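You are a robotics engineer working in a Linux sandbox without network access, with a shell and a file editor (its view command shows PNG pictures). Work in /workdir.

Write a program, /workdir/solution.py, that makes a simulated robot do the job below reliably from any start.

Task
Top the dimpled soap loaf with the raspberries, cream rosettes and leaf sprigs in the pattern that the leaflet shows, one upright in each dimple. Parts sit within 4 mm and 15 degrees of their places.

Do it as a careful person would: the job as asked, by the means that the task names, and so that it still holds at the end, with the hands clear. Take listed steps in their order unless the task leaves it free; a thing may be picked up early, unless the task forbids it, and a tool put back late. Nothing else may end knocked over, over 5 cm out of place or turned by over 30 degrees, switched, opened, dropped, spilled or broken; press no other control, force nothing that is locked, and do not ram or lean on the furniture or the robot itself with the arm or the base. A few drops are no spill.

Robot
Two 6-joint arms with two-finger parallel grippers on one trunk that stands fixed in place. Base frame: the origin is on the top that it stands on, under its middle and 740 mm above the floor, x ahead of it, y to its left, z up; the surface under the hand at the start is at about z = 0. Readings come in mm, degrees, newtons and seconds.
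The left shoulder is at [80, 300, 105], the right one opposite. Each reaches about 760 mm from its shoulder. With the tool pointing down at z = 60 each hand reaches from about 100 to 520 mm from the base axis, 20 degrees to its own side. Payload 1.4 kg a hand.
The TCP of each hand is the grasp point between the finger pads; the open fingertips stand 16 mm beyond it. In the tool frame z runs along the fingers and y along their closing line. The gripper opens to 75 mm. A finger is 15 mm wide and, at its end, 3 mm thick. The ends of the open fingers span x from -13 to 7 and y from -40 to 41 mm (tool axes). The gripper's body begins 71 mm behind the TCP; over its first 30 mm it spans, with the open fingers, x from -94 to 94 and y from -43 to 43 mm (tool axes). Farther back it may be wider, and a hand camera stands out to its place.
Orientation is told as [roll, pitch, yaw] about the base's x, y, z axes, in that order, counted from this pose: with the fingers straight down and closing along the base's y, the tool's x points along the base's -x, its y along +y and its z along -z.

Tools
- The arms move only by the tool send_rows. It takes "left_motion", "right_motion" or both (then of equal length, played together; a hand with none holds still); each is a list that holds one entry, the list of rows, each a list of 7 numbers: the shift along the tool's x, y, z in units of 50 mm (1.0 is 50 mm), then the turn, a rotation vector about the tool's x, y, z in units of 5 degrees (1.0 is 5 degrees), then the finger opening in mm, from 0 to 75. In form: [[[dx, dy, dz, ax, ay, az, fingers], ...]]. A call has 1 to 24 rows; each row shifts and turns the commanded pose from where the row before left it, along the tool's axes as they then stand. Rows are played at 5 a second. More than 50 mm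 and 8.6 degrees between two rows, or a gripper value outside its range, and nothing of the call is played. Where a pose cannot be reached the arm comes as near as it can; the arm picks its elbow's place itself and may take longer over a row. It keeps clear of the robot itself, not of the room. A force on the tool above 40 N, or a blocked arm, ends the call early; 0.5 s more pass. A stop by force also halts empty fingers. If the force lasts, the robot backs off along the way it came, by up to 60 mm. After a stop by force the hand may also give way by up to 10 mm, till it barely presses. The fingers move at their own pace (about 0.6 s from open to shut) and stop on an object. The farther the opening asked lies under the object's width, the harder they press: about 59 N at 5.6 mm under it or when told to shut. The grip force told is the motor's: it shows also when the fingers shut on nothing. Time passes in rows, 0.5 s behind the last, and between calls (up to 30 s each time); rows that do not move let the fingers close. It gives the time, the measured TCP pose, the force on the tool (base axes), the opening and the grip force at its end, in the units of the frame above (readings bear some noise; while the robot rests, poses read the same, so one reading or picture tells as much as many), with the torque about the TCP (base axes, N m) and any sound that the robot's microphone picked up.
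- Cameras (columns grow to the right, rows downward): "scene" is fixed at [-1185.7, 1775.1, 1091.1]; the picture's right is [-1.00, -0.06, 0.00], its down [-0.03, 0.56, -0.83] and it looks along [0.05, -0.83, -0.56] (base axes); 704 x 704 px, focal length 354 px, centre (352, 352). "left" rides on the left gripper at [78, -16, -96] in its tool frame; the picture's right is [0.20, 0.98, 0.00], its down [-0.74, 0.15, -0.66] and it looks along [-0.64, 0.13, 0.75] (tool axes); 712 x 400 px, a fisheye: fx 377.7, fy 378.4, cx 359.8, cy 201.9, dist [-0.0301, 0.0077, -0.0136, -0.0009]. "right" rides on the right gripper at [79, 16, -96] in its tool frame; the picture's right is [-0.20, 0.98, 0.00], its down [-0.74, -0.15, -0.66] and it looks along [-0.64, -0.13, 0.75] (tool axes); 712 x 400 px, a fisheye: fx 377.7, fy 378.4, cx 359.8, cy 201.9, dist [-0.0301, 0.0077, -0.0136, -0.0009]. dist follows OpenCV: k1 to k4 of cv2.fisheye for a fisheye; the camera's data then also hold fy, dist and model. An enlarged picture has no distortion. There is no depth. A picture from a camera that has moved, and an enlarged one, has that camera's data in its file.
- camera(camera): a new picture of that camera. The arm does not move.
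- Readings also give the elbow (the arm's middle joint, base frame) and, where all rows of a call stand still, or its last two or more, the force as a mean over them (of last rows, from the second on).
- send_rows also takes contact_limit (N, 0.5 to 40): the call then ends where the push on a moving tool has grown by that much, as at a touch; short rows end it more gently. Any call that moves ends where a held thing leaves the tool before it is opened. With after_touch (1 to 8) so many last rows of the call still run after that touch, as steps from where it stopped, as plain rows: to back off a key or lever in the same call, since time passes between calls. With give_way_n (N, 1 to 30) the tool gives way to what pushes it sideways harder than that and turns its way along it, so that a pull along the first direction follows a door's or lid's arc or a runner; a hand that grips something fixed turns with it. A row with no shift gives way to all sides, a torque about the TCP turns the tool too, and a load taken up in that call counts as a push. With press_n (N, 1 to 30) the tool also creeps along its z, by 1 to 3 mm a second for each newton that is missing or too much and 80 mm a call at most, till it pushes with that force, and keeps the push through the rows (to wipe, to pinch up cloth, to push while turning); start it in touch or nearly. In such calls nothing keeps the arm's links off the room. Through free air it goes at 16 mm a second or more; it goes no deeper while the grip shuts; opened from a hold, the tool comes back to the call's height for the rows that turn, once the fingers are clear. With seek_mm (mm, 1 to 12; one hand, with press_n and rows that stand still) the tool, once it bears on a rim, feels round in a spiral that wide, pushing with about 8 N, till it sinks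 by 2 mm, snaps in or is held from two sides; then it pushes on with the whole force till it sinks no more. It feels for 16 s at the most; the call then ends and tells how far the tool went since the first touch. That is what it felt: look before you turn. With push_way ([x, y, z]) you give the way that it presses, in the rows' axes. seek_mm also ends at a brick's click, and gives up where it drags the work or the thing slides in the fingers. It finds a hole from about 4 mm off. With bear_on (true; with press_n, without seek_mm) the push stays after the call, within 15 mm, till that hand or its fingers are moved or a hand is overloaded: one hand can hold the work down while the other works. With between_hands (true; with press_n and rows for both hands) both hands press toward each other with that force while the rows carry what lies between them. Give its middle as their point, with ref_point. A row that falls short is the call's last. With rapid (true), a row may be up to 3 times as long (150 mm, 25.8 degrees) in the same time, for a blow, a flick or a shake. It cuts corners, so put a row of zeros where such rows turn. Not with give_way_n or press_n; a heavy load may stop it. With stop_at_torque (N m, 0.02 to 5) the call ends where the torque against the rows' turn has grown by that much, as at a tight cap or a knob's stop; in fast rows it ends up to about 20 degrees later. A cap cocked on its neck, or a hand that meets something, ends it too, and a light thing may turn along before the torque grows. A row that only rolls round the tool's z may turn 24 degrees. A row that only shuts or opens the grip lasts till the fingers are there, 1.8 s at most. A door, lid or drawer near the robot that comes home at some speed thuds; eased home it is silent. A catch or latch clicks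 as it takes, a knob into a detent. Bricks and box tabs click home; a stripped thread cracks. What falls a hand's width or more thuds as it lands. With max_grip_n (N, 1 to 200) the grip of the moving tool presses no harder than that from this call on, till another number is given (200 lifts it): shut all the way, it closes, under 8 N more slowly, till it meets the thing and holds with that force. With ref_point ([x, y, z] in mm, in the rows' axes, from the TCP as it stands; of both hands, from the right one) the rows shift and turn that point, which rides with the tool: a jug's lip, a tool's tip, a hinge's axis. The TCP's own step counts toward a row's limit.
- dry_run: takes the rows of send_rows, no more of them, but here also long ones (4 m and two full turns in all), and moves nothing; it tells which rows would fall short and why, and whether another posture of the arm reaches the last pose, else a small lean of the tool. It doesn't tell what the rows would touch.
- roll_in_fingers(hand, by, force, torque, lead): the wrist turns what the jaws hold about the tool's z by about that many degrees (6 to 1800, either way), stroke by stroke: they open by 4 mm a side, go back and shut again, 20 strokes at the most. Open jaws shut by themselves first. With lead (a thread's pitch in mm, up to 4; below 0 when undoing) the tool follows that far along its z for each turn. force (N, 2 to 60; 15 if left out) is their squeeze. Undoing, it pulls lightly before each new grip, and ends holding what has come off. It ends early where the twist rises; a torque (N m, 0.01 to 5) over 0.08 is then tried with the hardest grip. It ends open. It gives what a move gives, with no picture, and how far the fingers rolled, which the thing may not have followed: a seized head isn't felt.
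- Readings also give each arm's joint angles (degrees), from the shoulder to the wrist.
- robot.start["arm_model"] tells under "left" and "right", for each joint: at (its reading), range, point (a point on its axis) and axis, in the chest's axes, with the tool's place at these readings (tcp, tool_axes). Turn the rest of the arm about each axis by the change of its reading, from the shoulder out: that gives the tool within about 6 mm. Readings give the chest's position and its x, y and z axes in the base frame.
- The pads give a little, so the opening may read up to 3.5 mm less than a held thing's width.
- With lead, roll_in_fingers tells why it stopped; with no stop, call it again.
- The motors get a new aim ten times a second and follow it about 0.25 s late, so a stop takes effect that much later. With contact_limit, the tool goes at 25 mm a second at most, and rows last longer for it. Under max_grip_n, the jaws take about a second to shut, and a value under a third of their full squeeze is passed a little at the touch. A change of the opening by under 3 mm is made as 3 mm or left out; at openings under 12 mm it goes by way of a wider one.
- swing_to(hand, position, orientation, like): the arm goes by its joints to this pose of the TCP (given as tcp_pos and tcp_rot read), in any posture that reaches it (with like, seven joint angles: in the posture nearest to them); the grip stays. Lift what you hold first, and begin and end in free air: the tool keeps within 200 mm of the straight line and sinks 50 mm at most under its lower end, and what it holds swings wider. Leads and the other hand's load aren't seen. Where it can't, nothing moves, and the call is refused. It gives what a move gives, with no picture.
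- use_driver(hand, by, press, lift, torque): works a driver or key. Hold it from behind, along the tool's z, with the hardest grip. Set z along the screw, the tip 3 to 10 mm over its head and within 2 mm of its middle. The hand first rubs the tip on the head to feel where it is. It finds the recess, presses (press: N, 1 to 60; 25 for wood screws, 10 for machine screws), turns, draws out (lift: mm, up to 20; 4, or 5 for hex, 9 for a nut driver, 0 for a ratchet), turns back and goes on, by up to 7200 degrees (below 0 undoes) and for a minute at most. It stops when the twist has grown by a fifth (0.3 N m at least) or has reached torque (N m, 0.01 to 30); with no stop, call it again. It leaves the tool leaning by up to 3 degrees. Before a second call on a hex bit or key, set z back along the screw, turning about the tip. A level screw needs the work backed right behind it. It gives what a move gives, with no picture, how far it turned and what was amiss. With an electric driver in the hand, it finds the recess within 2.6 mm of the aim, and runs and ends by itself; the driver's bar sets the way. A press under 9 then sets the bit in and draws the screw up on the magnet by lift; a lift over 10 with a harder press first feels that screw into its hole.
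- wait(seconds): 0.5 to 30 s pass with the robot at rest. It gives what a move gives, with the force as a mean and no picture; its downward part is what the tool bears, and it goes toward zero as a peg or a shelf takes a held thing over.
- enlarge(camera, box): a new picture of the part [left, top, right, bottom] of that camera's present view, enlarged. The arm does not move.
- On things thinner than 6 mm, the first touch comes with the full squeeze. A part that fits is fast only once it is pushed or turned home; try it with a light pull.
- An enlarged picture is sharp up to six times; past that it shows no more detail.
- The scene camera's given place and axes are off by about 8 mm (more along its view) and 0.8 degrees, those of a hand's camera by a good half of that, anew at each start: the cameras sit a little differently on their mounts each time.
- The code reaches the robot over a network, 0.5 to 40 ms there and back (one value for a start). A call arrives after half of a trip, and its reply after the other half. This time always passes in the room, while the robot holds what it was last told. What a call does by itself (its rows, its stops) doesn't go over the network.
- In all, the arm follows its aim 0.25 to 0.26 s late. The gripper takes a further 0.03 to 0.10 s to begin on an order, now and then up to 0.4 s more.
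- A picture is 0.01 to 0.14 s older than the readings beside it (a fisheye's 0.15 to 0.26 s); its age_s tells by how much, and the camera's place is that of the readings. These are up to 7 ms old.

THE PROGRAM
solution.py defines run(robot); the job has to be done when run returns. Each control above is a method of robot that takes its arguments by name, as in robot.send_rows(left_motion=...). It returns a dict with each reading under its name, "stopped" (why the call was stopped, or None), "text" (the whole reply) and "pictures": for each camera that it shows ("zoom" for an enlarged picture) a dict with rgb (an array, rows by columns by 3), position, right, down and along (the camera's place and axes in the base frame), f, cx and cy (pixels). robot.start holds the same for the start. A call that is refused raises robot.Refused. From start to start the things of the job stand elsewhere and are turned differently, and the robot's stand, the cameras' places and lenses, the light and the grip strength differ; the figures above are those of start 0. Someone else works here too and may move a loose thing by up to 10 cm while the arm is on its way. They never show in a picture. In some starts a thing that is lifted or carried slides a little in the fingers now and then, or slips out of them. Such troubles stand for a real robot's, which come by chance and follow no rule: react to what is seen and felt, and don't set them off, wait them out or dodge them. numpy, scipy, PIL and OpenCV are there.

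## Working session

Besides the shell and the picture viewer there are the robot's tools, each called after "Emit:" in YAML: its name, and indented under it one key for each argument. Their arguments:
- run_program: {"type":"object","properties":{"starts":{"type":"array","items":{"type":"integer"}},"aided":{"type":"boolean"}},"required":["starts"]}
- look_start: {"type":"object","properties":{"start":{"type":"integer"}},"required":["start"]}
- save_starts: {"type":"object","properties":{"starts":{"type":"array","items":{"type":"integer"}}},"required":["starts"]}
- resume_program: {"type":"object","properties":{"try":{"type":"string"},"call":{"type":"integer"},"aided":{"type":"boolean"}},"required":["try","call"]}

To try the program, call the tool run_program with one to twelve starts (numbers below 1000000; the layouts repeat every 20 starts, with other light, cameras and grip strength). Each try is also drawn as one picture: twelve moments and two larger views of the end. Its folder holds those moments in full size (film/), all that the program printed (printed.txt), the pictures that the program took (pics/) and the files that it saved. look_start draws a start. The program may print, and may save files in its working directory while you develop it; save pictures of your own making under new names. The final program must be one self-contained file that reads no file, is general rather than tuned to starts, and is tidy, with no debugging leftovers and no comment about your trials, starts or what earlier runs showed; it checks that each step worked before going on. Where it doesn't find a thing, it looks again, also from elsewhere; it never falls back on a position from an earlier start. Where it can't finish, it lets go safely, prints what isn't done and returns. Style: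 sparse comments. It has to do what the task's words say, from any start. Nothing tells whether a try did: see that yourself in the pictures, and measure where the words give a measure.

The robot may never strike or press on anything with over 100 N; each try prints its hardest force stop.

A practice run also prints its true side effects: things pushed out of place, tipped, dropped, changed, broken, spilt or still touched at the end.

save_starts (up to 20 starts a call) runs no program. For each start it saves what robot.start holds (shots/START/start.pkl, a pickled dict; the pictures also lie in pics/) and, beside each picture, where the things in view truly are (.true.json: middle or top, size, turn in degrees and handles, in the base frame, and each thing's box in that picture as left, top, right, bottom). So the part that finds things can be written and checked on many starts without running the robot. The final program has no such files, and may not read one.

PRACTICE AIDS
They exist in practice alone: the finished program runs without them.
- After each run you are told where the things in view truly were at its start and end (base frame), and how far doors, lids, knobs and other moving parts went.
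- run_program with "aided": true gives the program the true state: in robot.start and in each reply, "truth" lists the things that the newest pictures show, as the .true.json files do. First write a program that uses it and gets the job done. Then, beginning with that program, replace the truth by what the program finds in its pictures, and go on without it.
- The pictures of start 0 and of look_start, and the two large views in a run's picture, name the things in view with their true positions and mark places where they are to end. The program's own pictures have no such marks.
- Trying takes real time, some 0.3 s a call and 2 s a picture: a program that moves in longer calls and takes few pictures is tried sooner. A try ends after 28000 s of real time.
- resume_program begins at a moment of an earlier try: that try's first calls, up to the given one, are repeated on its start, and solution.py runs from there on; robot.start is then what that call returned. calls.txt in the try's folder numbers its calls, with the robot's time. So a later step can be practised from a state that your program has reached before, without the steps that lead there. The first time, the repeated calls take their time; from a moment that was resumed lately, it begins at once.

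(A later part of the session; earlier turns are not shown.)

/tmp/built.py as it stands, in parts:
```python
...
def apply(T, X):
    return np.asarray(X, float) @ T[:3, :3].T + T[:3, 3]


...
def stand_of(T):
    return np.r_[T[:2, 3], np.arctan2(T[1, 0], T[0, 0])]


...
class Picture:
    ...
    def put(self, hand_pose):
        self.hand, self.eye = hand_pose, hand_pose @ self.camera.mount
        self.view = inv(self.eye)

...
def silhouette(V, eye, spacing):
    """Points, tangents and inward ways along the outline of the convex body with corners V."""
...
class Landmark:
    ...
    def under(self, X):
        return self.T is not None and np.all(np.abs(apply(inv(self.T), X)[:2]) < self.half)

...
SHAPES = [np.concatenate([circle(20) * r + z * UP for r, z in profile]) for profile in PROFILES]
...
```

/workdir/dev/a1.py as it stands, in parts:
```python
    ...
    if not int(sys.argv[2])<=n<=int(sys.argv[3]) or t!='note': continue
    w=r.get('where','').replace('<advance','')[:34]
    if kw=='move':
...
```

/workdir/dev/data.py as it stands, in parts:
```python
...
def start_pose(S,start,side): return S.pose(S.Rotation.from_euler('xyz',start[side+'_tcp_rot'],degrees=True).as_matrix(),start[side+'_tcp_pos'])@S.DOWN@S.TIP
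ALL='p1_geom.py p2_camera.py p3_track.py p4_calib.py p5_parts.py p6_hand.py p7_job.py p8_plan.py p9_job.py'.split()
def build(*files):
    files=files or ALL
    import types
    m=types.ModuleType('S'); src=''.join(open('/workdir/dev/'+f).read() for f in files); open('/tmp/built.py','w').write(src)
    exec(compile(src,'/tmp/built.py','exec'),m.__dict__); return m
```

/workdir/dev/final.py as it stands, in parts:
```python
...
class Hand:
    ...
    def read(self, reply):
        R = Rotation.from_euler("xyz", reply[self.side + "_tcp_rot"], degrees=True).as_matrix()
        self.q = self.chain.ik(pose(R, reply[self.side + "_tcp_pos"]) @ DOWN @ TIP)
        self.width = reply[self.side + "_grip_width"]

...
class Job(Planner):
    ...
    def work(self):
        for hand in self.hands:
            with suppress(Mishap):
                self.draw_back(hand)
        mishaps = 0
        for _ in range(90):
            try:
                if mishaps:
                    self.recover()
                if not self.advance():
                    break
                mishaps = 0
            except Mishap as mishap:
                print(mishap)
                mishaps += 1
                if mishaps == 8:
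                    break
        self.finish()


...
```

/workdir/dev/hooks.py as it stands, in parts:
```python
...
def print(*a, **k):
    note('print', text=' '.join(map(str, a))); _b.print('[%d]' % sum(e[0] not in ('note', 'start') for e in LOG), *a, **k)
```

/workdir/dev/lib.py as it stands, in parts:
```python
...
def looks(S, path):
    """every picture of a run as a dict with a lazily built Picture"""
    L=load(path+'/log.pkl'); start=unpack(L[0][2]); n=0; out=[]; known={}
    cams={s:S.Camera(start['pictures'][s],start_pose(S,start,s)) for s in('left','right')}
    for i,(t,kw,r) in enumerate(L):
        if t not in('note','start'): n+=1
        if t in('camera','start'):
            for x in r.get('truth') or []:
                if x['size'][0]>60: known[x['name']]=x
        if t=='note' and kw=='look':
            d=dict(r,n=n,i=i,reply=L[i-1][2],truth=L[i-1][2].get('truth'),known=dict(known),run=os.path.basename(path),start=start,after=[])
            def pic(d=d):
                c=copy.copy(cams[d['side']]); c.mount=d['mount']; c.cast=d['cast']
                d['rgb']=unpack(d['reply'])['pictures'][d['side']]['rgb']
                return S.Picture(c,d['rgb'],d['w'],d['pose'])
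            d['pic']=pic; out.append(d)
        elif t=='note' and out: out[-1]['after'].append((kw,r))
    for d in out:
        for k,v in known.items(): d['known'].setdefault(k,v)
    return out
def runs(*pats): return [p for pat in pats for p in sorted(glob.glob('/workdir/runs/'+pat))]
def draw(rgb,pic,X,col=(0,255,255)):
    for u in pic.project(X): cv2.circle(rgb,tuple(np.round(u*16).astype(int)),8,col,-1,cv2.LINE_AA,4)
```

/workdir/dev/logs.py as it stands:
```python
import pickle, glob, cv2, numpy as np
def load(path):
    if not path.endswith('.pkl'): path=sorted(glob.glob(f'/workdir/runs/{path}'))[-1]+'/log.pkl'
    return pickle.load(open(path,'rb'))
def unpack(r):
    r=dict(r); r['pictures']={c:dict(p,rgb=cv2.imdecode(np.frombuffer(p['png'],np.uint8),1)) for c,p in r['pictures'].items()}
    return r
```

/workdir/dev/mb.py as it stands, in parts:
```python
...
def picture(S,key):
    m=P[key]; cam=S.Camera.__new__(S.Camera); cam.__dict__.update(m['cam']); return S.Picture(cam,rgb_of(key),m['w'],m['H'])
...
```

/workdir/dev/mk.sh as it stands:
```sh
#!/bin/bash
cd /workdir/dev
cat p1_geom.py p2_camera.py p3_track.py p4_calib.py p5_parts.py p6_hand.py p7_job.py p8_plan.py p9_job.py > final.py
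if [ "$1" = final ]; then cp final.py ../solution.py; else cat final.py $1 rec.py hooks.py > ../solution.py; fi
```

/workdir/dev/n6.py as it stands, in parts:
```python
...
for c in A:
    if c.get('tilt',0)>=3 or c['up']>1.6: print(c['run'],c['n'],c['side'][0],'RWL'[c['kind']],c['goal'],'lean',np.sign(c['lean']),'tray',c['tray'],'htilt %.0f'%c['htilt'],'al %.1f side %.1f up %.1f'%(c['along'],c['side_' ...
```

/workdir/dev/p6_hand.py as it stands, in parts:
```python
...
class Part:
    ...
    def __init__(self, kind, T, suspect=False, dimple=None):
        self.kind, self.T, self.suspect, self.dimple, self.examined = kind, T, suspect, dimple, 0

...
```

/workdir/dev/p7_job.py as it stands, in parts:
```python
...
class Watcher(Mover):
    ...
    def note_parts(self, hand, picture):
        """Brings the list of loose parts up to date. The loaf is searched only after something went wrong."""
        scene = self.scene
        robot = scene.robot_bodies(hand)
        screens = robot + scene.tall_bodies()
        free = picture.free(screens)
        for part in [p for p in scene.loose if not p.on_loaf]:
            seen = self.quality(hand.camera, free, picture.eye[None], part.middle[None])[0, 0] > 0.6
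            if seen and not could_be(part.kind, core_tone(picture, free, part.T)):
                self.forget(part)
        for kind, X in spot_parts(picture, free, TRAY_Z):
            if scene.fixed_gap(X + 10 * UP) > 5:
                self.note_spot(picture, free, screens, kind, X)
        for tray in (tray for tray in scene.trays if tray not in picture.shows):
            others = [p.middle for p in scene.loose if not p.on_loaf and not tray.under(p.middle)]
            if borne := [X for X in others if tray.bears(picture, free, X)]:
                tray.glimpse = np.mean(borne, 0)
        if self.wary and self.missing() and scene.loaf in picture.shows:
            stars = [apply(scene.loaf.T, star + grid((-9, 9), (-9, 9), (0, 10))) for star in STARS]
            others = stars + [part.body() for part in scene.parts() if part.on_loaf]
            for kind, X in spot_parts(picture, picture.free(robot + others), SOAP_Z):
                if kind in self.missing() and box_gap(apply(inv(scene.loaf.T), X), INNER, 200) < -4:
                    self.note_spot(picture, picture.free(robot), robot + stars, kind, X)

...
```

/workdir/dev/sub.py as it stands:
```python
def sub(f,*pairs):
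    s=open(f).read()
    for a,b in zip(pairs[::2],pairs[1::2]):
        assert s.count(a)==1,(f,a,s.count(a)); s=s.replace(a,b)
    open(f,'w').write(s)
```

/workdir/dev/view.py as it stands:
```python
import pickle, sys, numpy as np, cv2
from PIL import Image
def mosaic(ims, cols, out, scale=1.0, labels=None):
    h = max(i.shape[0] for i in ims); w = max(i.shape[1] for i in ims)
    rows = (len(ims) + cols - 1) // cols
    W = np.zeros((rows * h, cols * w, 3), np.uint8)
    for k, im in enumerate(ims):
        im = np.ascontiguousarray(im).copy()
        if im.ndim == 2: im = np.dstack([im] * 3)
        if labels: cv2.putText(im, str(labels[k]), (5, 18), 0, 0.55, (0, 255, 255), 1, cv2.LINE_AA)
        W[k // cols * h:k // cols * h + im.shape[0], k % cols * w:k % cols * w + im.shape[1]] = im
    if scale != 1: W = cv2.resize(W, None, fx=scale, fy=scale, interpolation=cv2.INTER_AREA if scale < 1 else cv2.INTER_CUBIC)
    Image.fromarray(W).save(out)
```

View /workdir/pics/va.png

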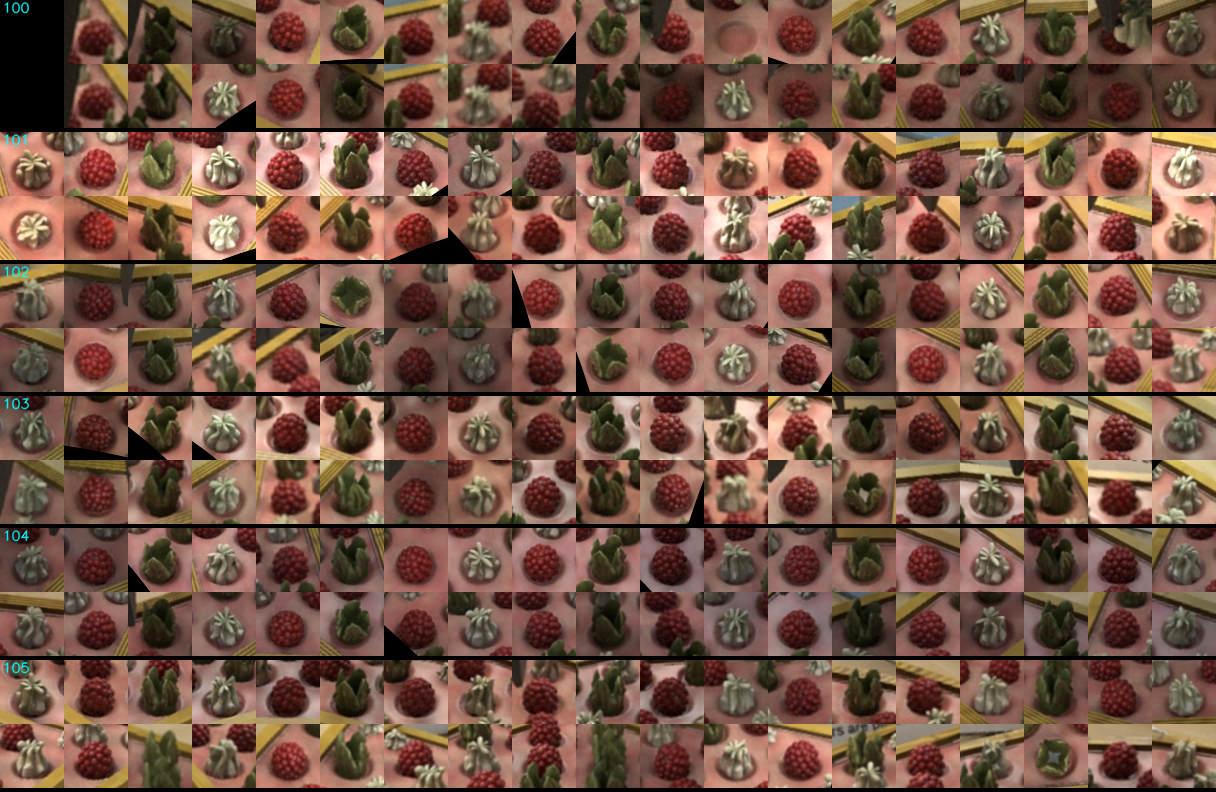

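View /workdir/pics/vb.png

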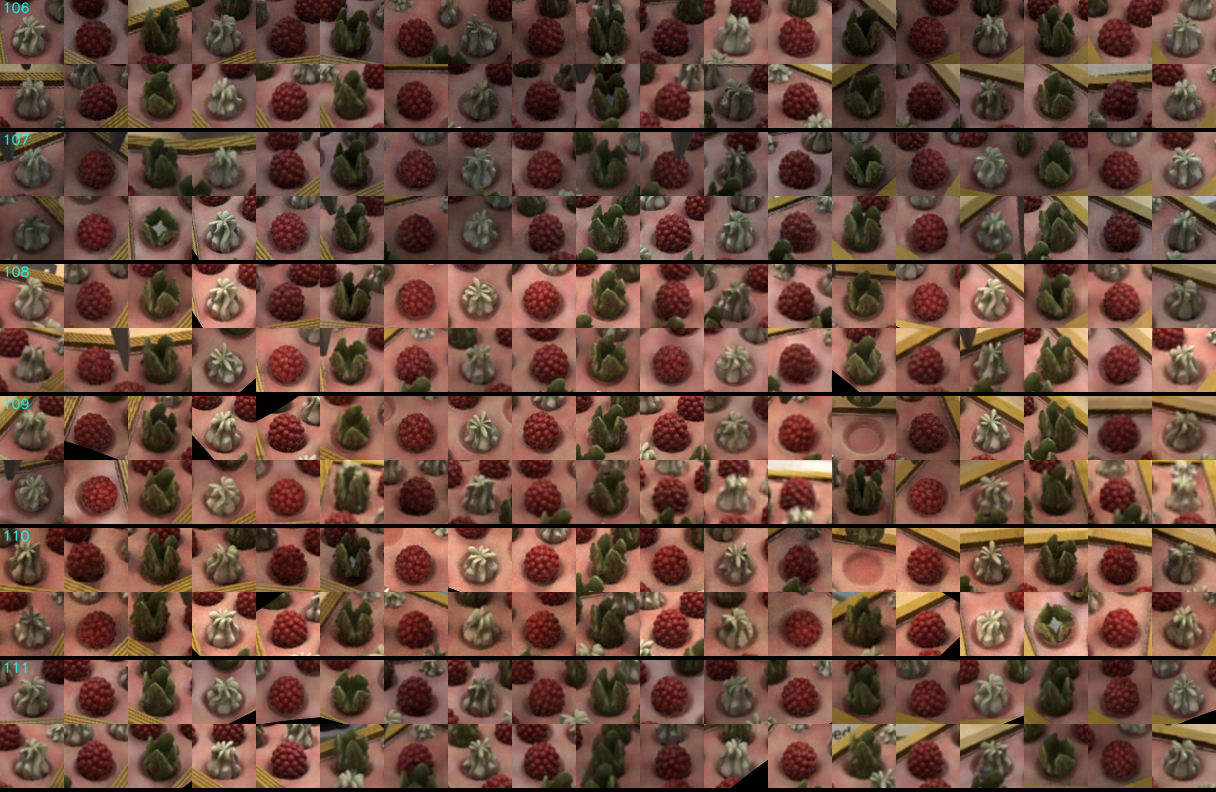

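```bash
cd /workdir/dev; grep -l Traceback ../runs/01[5-9]*/printed.txt ../runs/02*/printed.txt; cat > k5.py <<'EOF'
"""story without truth: k5.py RUN [from to]"""
from lib import *
import sys
S=build(); L=load(runs(sys.argv[1])[0]+'/log.pkl'); n=0; lo,hi=(int(sys.argv[2]),int(sys.argv[3])) if len(sys.argv)>2 else (0,1e9)
last=None; cnt=0; mis=[]
for t,kw,r in L:
    if t not in('note','start'): n+=1
    if t!='note' or not lo<=n<=hi: continue
    s=None
    if kw=='look':
        w=r['where'].replace('look<','').replace('<advance','')
        if 'survey' in w:
            if w!=last: s='survey '+w
        last=w
    if kw=='pick': s='pick %s %s %s up %.2f'%(r['side'][0],'RWL'[r['kind']],r['T'][:3,3],r['T'][2,2])
    if kw=='carried': s='  to %s'%(r['goal'] if isinstance(r['goal'],int) else r['site'][:3,3])
    if kw=='lowered' and not r['ok']: s='  not down'
    if kw=='examined': s='examined %s %s up %.2f kept %s'%('RWL'[r['kind']],r['T'][:3,3],r['T'][2,2],r['kept'])
    if kw=='forgot': s='forgot %s %s %s'%('RWL'[r['kind']],r['T'][:3,3],r['where'])
    if kw=='print': s='PRINT '+r['text']
    if kw=='inspect': s='inspect %s'%r['dimples']; asked=r['dimples']
    if kw=='misfit' and r['dimple'] in asked and (r['value']>1 or len(asked)==1): s='   misfit %d %.1f'%(r['dimple'],r['value'])
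    if s: print(n,s)
EOF
python k5.py 022_start100 530 700; echo; python k5.py 022_start105 525 800; echo; python k5.py 022_start110 0 700 | grep -v "pick\|  to "
```

```text
../runs/017_start20/printed.txt
../runs/017_start24/printed.txt
../runs/017_start25/printed.txt
../runs/017_start26/printed.txt
../runs/017_start29/printed.txt
../runs/017_start31/printed.txt
533   to 13
542 inspect [0, 1, 2, 3, 4, 5, 6, 7, 8, 9, 10, 11, 12, 13, 14, 15, 16, 17, 18]
545 survey survey<picture_dimples<inspect
566    misfit 3 1.1
566    misfit 11 1.4
566 inspect [11]
568 survey survey<picture_dimples<inspect<inspect
575    misfit 11 1.5
575 PRINT unseat 11 W suspect
578 survey survey<examine<examine_suspects
587 examined W [ 165.0   21.7   73.1] up 1.00 kept True
587 pick l W [ 165.0   21.7   73.1] up 1.00
599   to [ 250.0  180.0    4.0]
605 pick l W [ 250.0  180.0    4.0] up 1.00
617   to 11
626 inspect [4, 5, 10, 11, 12, 17, 18]
629 survey survey<picture_dimples<inspect

532   to 16
542 inspect [16]
545 survey survey<picture_dimples<inspect<place
551    misfit 16 inf
551 PRINT unseat 16 L suspect
554 survey survey<examine<examine_suspects
561 forgot L [317.7 -85.8  73.0] examine<examine_suspects<advance
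561 examined L [317.7 -85.8  73.0] up 1.00 kept False
563 survey survey<find_parts
566 survey survey<examine<examine_suspects<find_parts
570 examined L [316.8 -87.5  88.1] up -0.19 kept True
570 pick r L [316.8 -87.5  88.1] up -0.19
581   to [ 170.0  140.0    4.0]
591 survey survey<examine<examine_suspects
596 examined L [ 171.0  145.5   15.1] up -0.19 kept True
596 pick r L [ 584.2 -205.4    4.0] up 1.00
613   to 16
624 pick r L [ 615.0 -239.8    4.0] up 1.00
626 PRINT there is no room round a leaf sprig
626 pick r L [ 603.1 -240.9    4.0] up 1.00
628 PRINT a leaf sprig doesn't look as expected
628 pick r L [ 627.3 -292.0    4.0] up 1.00
656   to 9
670 pick r L [ 615.7 -240.0    4.0] up 1.00
686   to 2
699 pick l L [ 171.0  145.5   15.1] up -0.19
710   to [ 210.0  100.0    4.0]
720 survey survey<examine<examine_suspects
725 examined L [ 212.8  105.2    4.0] up 1.00 kept True
725 pick r L [ 212.8  105.2    4.0] up 1.00
738   to 13
750 inspect [0, 1, 2, 3, 4, 5, 6, 7, 8, 9, 10, 11, 12, 13, 14, 15, 16, 17, 18]
753 survey survey<picture_dimples<inspect

20 survey survey<find_loaf<prepare
23 survey survey<calibrate<prepare
57 survey survey<find_parts
295 survey survey<find_trays
352 survey survey<find_trays
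389 survey survey<find_trays
447 survey survey<find_trays
541 inspect [16]
544 survey survey<picture_dimples<inspect<place
550    misfit 16 -0.9
552 survey survey<find_trays
612 inspect [0, 1, 2, 3, 4, 5, 6, 7, 8, 9, 10, 11, 12, 13, 14, 15, 16, 17, 18]
616 survey survey<picture_dimples<inspect
635    misfit 1 1.2
```

```bash
cd /workdir/dev; cat > k6.py <<'EOF'
from lib import *
from view import mosaic
import sys
S=build(); Ls=looks(S,runs(sys.argv[1])[0]); ims=[]; labs=[]
want=[tuple(map(int,(a+'-'+a).split('-')[:2])) for a in sys.argv[2:]]
for d in Ls:
    if any(lo<=d['n']<=hi for lo,hi in want):
        r=[r for k,r in d['after'] if k=='looked'][0]; d['pic']()
        ims.append(d['rgb']); labs.append('%d %s %s'%(d['n'],d['side'][0],''.join(s[0]+s[-1] for s in r['shows'])))
        print(d['n'],d['side'][0],r['shows'],d['where'],'cast',d['cast'].round(2).tolist(),[None if T is None else S.stand_of(T) for T in r['scene']['trays']])
mosaic(ims,3,'../pics/v.png',0.6,labs)
EOF
python k6.py 022_start110 286-305 345-354 | cut -c1-230
```

```text
292 r ['loaf'] look<place<advance cast [0.029999999329447746, 0.0, -0.029999999329447746] [array([ 276.8,  279.1,    1.5]), array([ 283.1, -296.4,    1.6])]
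295 r ['tray1'] look<survey<find_trays<advance cast [0.029999999329447746, 0.0, -0.029999999329447746] [array([ 276.8,  279.2,    1.5]), array([ 283.1, -296.1,    1.6])]
298 l ['tray1'] look<survey<find_trays<advance cast [0.019999999552965164, 0.0, -0.05000000074505806] [array([ 276.9,  279.3,    1.5]), array([ 282.9, -296.3,    1.6])]
301 r ['loaf', 'tray1'] look<survey<find_trays<advance cast [0.029999999329447746, 0.0, -0.029999999329447746] [array([ 276.8,  279.2,    1.5]), array([ 282.6, -296.2,    1.6])]
303 r ['tray1'] look<survey<find_trays<advance cast [0.029999999329447746, 0.0, -0.029999999329447746] [array([ 276.8,  279.2,    1.5]), array([ 282.6, -296.2,    1.6])]
305 r ['tray1', 'loaf'] look<survey<find_trays<advance cast [0.029999999329447746, 0.0, -0.029999999329447746] [array([ 276.8,  279.2,    1.5]), array([ 282.8, -296.2,    1.6])]
349 r ['loaf'] look<place<advance cast [0.029999999329447746, 0.0, -0.029999999329447746] [array([ 276.8,  279.2,    1.5]), array([ 282.6, -296.1,    1.6])]
352 r ['tray1'] look<survey<find_trays<advance cast [0.029999999329447746, 0.0, -0.029999999329447746] [array([ 276.8,  279.2,    1.5]), array([ 282.6, -296.1,    1.6])]
```

View /workdir/pics/v.png

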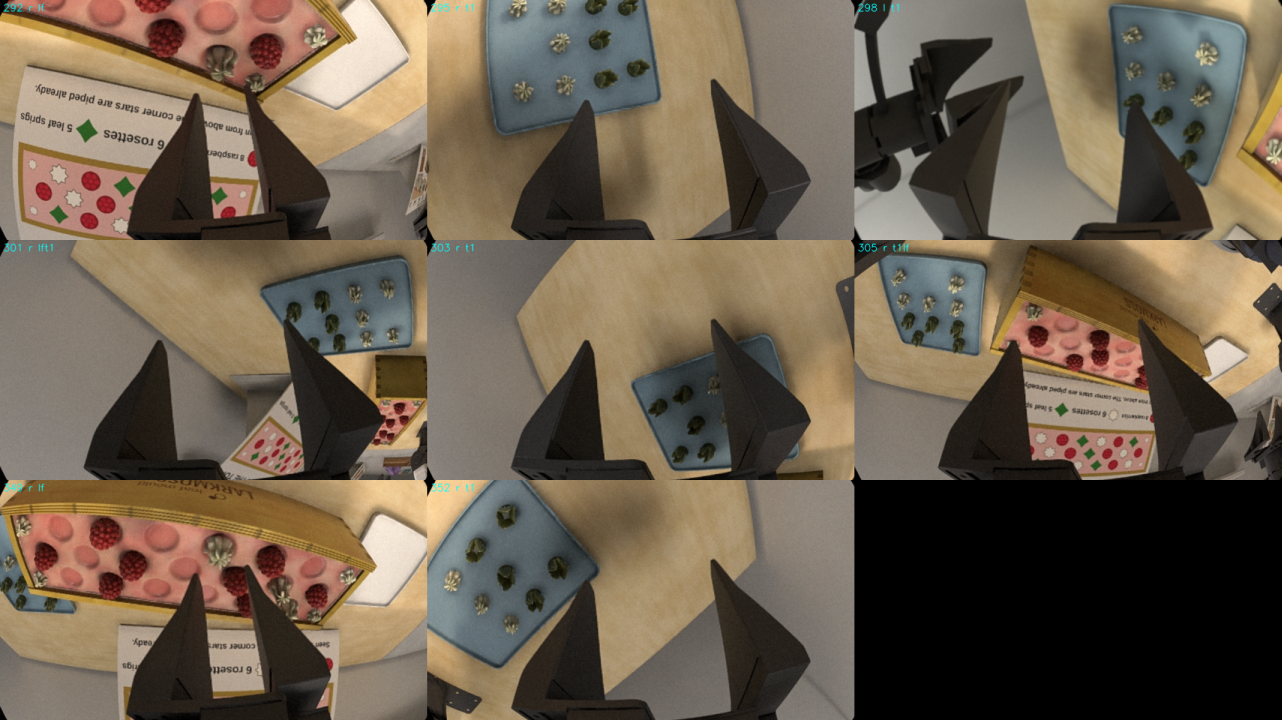

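```bash
cd /workdir/dev; python - <<'EOF'
from sub import sub
sub('p7_job.py','''            others = [p.middle for p in scene.loose if not p.on_loaf and not tray.under(p.middle)]
''','''            others = [p.middle for p in scene.loose if not (p.on_loaf or any(m.under(p.middle) for m in [tray, *picture.shows]))]
''')
EOF
python k5.py 022_start105 400 545; cat > k7.py <<'EOF'
"""zoom on the fingertips: k7.py RUN ranges"""
from lib import *
from view import mosaic
import sys
S=build(); Ls=looks(S,runs(sys.argv[1])[0]); ims=[]; labs=[]
want=[tuple(map(int,(a+'-'+a).split('-')[:2])) for a in sys.argv[2:]]
for d in Ls:
    if any(lo<=d['n']<=hi for lo,hi in want):
        r=[r for k,r in d['after'] if k=='looked'][0]; p=d['pic'](); p.put(r['hand']); rgb=d['rgb'].copy()
        for k,f in d['after']:
            if k=='part' and f['T'] is not None and f['pic']==d['i']-1: last=f
        if d['held']: draw(rgb,p,S.silhouette(S.apply(r['hand']@d['held'][1],S.SHAPES[d['held'][0]]),p.eye[:3,3],3)[0])
        ims.append(rgb[40:260,250:470]); labs.append('%d w%.1f'%(d['n'],d['w']))
        print(d['n'],d['side'][0],r['shows'],d['where'],r['hand'][:3,3],'tilt %.0f'%(np.arccos(-r['hand'][2,2])/S.DEG),d['held'] and d['held'][1][:3,3],[(f['T'][:3,3],round(f['share'],2)) for k,f in d['after'] if k=='part' and f['T'] is not None][-1:])
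mosaic(ims,4,'../pics/v.png',1.4,labs)
EOF
python k7.py 022_start105 515-542 | cut -c1-250
```

```text
407   to 3
418 pick r W [ 542.2 -366.1    4.0] up 1.00
432   to 15
441 pick r W [ 547.1 -303.4    4.0] up 1.00
456   to 7
465 pick r W [ 577.6 -336.8    4.0] up 1.00
480   to 0
490 pick r L [ 549.6 -236.4    4.0] up 1.00
504   to 5
514 pick r L [ 581.5 -271.6    4.0] up 1.00
532   to 16
542 inspect [16]
545 survey survey<picture_dimples<inspect<place
517 r ['tray1'] look<approach<pick<advance [ 586.5 -268.5  123.6] tilt 29 None []
520 r ['tray1'] look<approach<pick<advance [ 579.8 -269.9   45.6] tilt 28 None [(array([ 580.2, -270.1,    4.0]), np.float64(0.89))]
525 r ['tray1'] look<measure_grip<pick<advance [ 582.1 -269.2   13.8] tilt 28 None [(array([ 580.1, -268.8,    4.0]), np.float64(0.89))]
529 r ['tray1'] look<measure_grip<pick<advance [ 578.8 -269.4   10.7] tilt 28 None [(array([ 582.7, -268.8,    4.0]), np.float64(0.84))]
532 r ['loaf'] look<carry<place<advance [316.5 -87.7 117.1] tilt 18 [-0.5 -0.5  7.9] []
535 r ['loaf'] look<place<advance [315.6 -88.1  94.8] tilt 18 [-0.5 -0.5  7.9] [(array([320.5, -80.7,  87.5]), np.float64(0.22))]
542 r ['loaf'] look<place<advance [318.6 -83.9 115.2] tilt 18 None [(array([318.2, -87.2,  73.0]), np.float64(0.5))]
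```

View /workdir/pics/v.png

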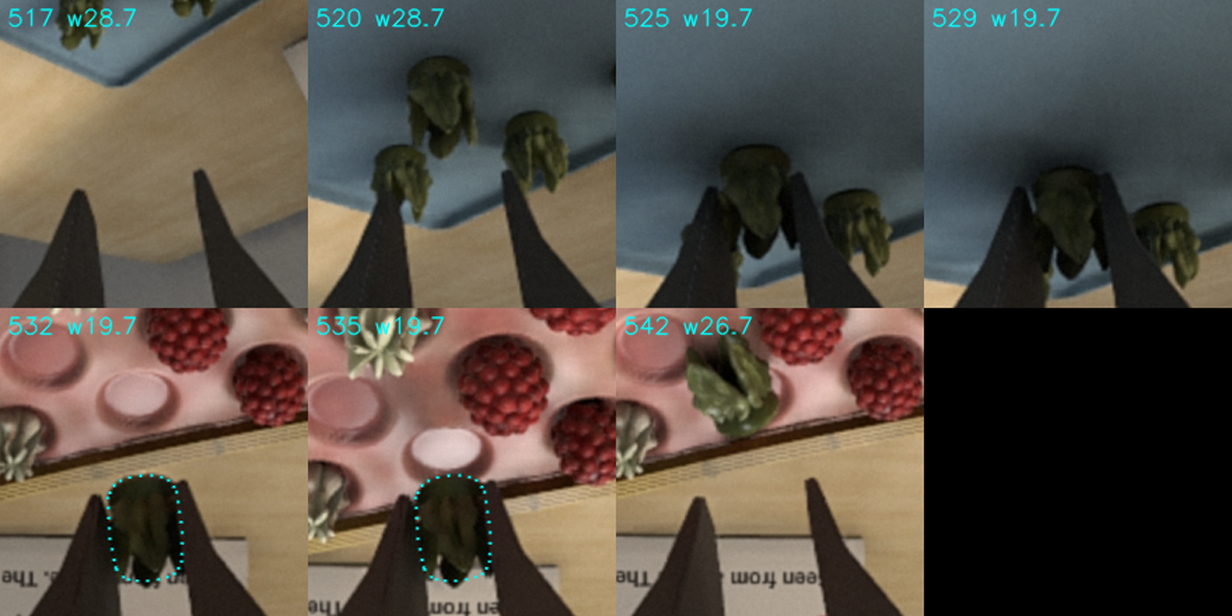

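```bash
cd /workdir/dev; cat > k8.py <<'EOF'
from lib import *
import sys
S=build(); L=load(runs(sys.argv[1])[0]+'/log.pkl'); n=0; lo,hi=int(sys.argv[2]),int(sys.argv[3])
for t,kw,r in L:
    if t not in('note','start'): n+=1
    if not lo<=n<=hi: continue
    if t=='send_rows': print(n,'rows',r['right_ft_force'],r['right_grip_width'],r['right_gripper_force'])
    if t!='note': continue
    if kw=='part': print(n,'fit guess',r['guess'][:3,3],None if r['T'] is None else (r['T'][:3,3],round(r['share'],2),r['n']),r['where'][:30])
    if kw=='move': print(n,'move',r['goal'][:3,3] if r['goal'].ndim==2 else '',r['pose'][:3,3],r['where'][:30])
    if kw=='lowered': print(n,'lowered',r['ok'],r['G'][:3,3],r['held'][:3,3],(r['pose']@r['held'])[:3,3])
    if kw=='carried': print(n,'site',r['site'][:3,3])
EOF
python k8.py 022_start105 532 542 | cut -c1-200
```

```text
532 site [317.7 -85.7  73.0]
533 rows [0.0, 0.1, 0.0] 19.7 6.2
533 move [315.8 -87.9  94.6] [314.4 -89.0  93.1] reach<place<advance
534 rows [-2.3, -0.9, -1.8] 19.7 6.4
534 move [315.8 -87.9  94.6] [316.5 -87.4  95.8] reach<place<advance
535 fit guess [317.5 -85.9  87.5] (array([317.5, -85.8,  87.6]), np.float64(0.75), 36) best_fit<check_grip<place<adva
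535 fit guess [317.5 -85.9  84.5] (array([317.5, -85.8,  84.5]), np.float64(0.4), 40) best_fit<check_grip<place<adva
535 fit guess [317.5 -85.9  81.5] (array([317.5, -85.8,  81.5]), np.float64(0.35), 46) best_fit<check_grip<place<adva
535 fit guess [319.0 -83.3  87.5] (array([319.0, -83.4,  87.4]), np.float64(0.38), 37) best_fit<check_grip<place<adva
535 fit guess [320.5 -80.7  87.5] (array([320.5, -80.7,  87.5]), np.float64(0.22), 37) best_fit<check_grip<place<adva
536 rows [0.5, 0.8, 0.1] 19.7 6.1
536 move [314.6 -89.9  87.8] [313.4 -90.8  87.7] reach<lower<place<advance
537 rows [-1.0, -0.5, -1.2] 19.7 6.2
537 move [314.6 -89.9  87.8] [315.0 -90.4  88.1] reach<lower<place<advance
538 rows [0.1, -0.3, 0.5] 19.7 5.8
538 move [315.1 -89.0  84.1] [315.6 -89.3  83.8] lower<place<advance
539 rows [1.0, 1.3, 0.6] 19.7 5.8
539 move [317.2 -85.6  82.6] [317.8 -85.2  83.6] reach<lower<place<advance
539 lowered True [315.8 -87.9  82.6] [-0.5 -0.5  7.9] [319.7 -83.0  76.3]
540 rows [-0.1, -0.4, -0.1] 26.7 0.0
541 rows [-0.3, 0.0, -1.1] 26.7 0.1
541 move [317.5 -84.3 115.1] [317.8 -84.2 113.7] place<advance
542 fit guess [317.7 -85.7  73.0] (array([318.2, -87.2,  73.0]), np.float64(0.5), 86) locate<place<advance
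```

```bash
cd /workdir/dev; python - <<'EOF'
from sub import sub
sub('p9_job.py','''            except Mishap as mishap:
                print(mishap)''','''            except (Mishap, np.linalg.LinAlgError, cv2.error) as mishap:
                print(mishap)''')
EOF
./mk.sh; python -c "import ast;ast.parse(open('../solution.py').read())"; awk '{print length}' final.py | sort -n | tail -3; wc -l final.py; cat z1.py | head -30
```

```text
138
140
145
1874 final.py
"""the last truth seen for each dimple, after the last work near it"""
from lib import *
import sys
S=build(); KIND={'rasp':0,'crea':1,'leaf':2}
for path in runs(*sys.argv[1:]):
    L=load(path+'/log.pkl'); n=0; last={}; loaf=None; sc=None
    for t,kw,r in L:
        if t not in('note','start'): n+=1
        if t=='note' and kw=='looked': sc=r['scene']
        if t=='note' and kw in('pick','lowered','perched') and sc['loaf'] is not None:
            X=S.apply(S.inv(sc['loaf']),r['at'] if kw=='perched' else (r['T'] if kw=='pick' else r['G'])[:3,3])
            for i in list(last):
                if S.norm((S.DIMPLES[i]-X)[:2])<20: del last[i]
            skip=n+2
        if t in('camera','start'):
            for y in r.get('truth') or []:
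                if y['name'].startswith('dimpled'): loaf=y
            if loaf and sc and sc['loaf'] is not None:
                ty=loaf['yaw']*S.DEG; ty+=np.pi*np.round((S.stand_of(sc['loaf'])[2]-ty)/np.pi); W=S.flat((*loaf['centre'][:2],ty))
                for y in r.get('truth') or []:
                    if y['size'][0]<40 and y['name'][:4] in KIND and 70<y['centre'][2]<96:
                        o=S.apply(S.inv(W),y['centre'])-S.DIMPLES; i=int(S.norm(o[:,:2]).argmin())
                        last[i]=(KIND[y['name'][:4]],y['tilt'],S.norm(o[i,:2]),y['centre'][2],n)
    print(path[-11:],'unseen',[i for i in range(19) if i not in last],'odd',['%s%d t%d off%.1f z%d @%d'%('RWL'[v[0]],i,*v[1:]) for i,v in sorted(last.items()) if v[1]>2 or v[2]>3 or v[0]!=sc['pattern'][i]],'max off %.1f'%max(v[2] for v in last.values()))
```

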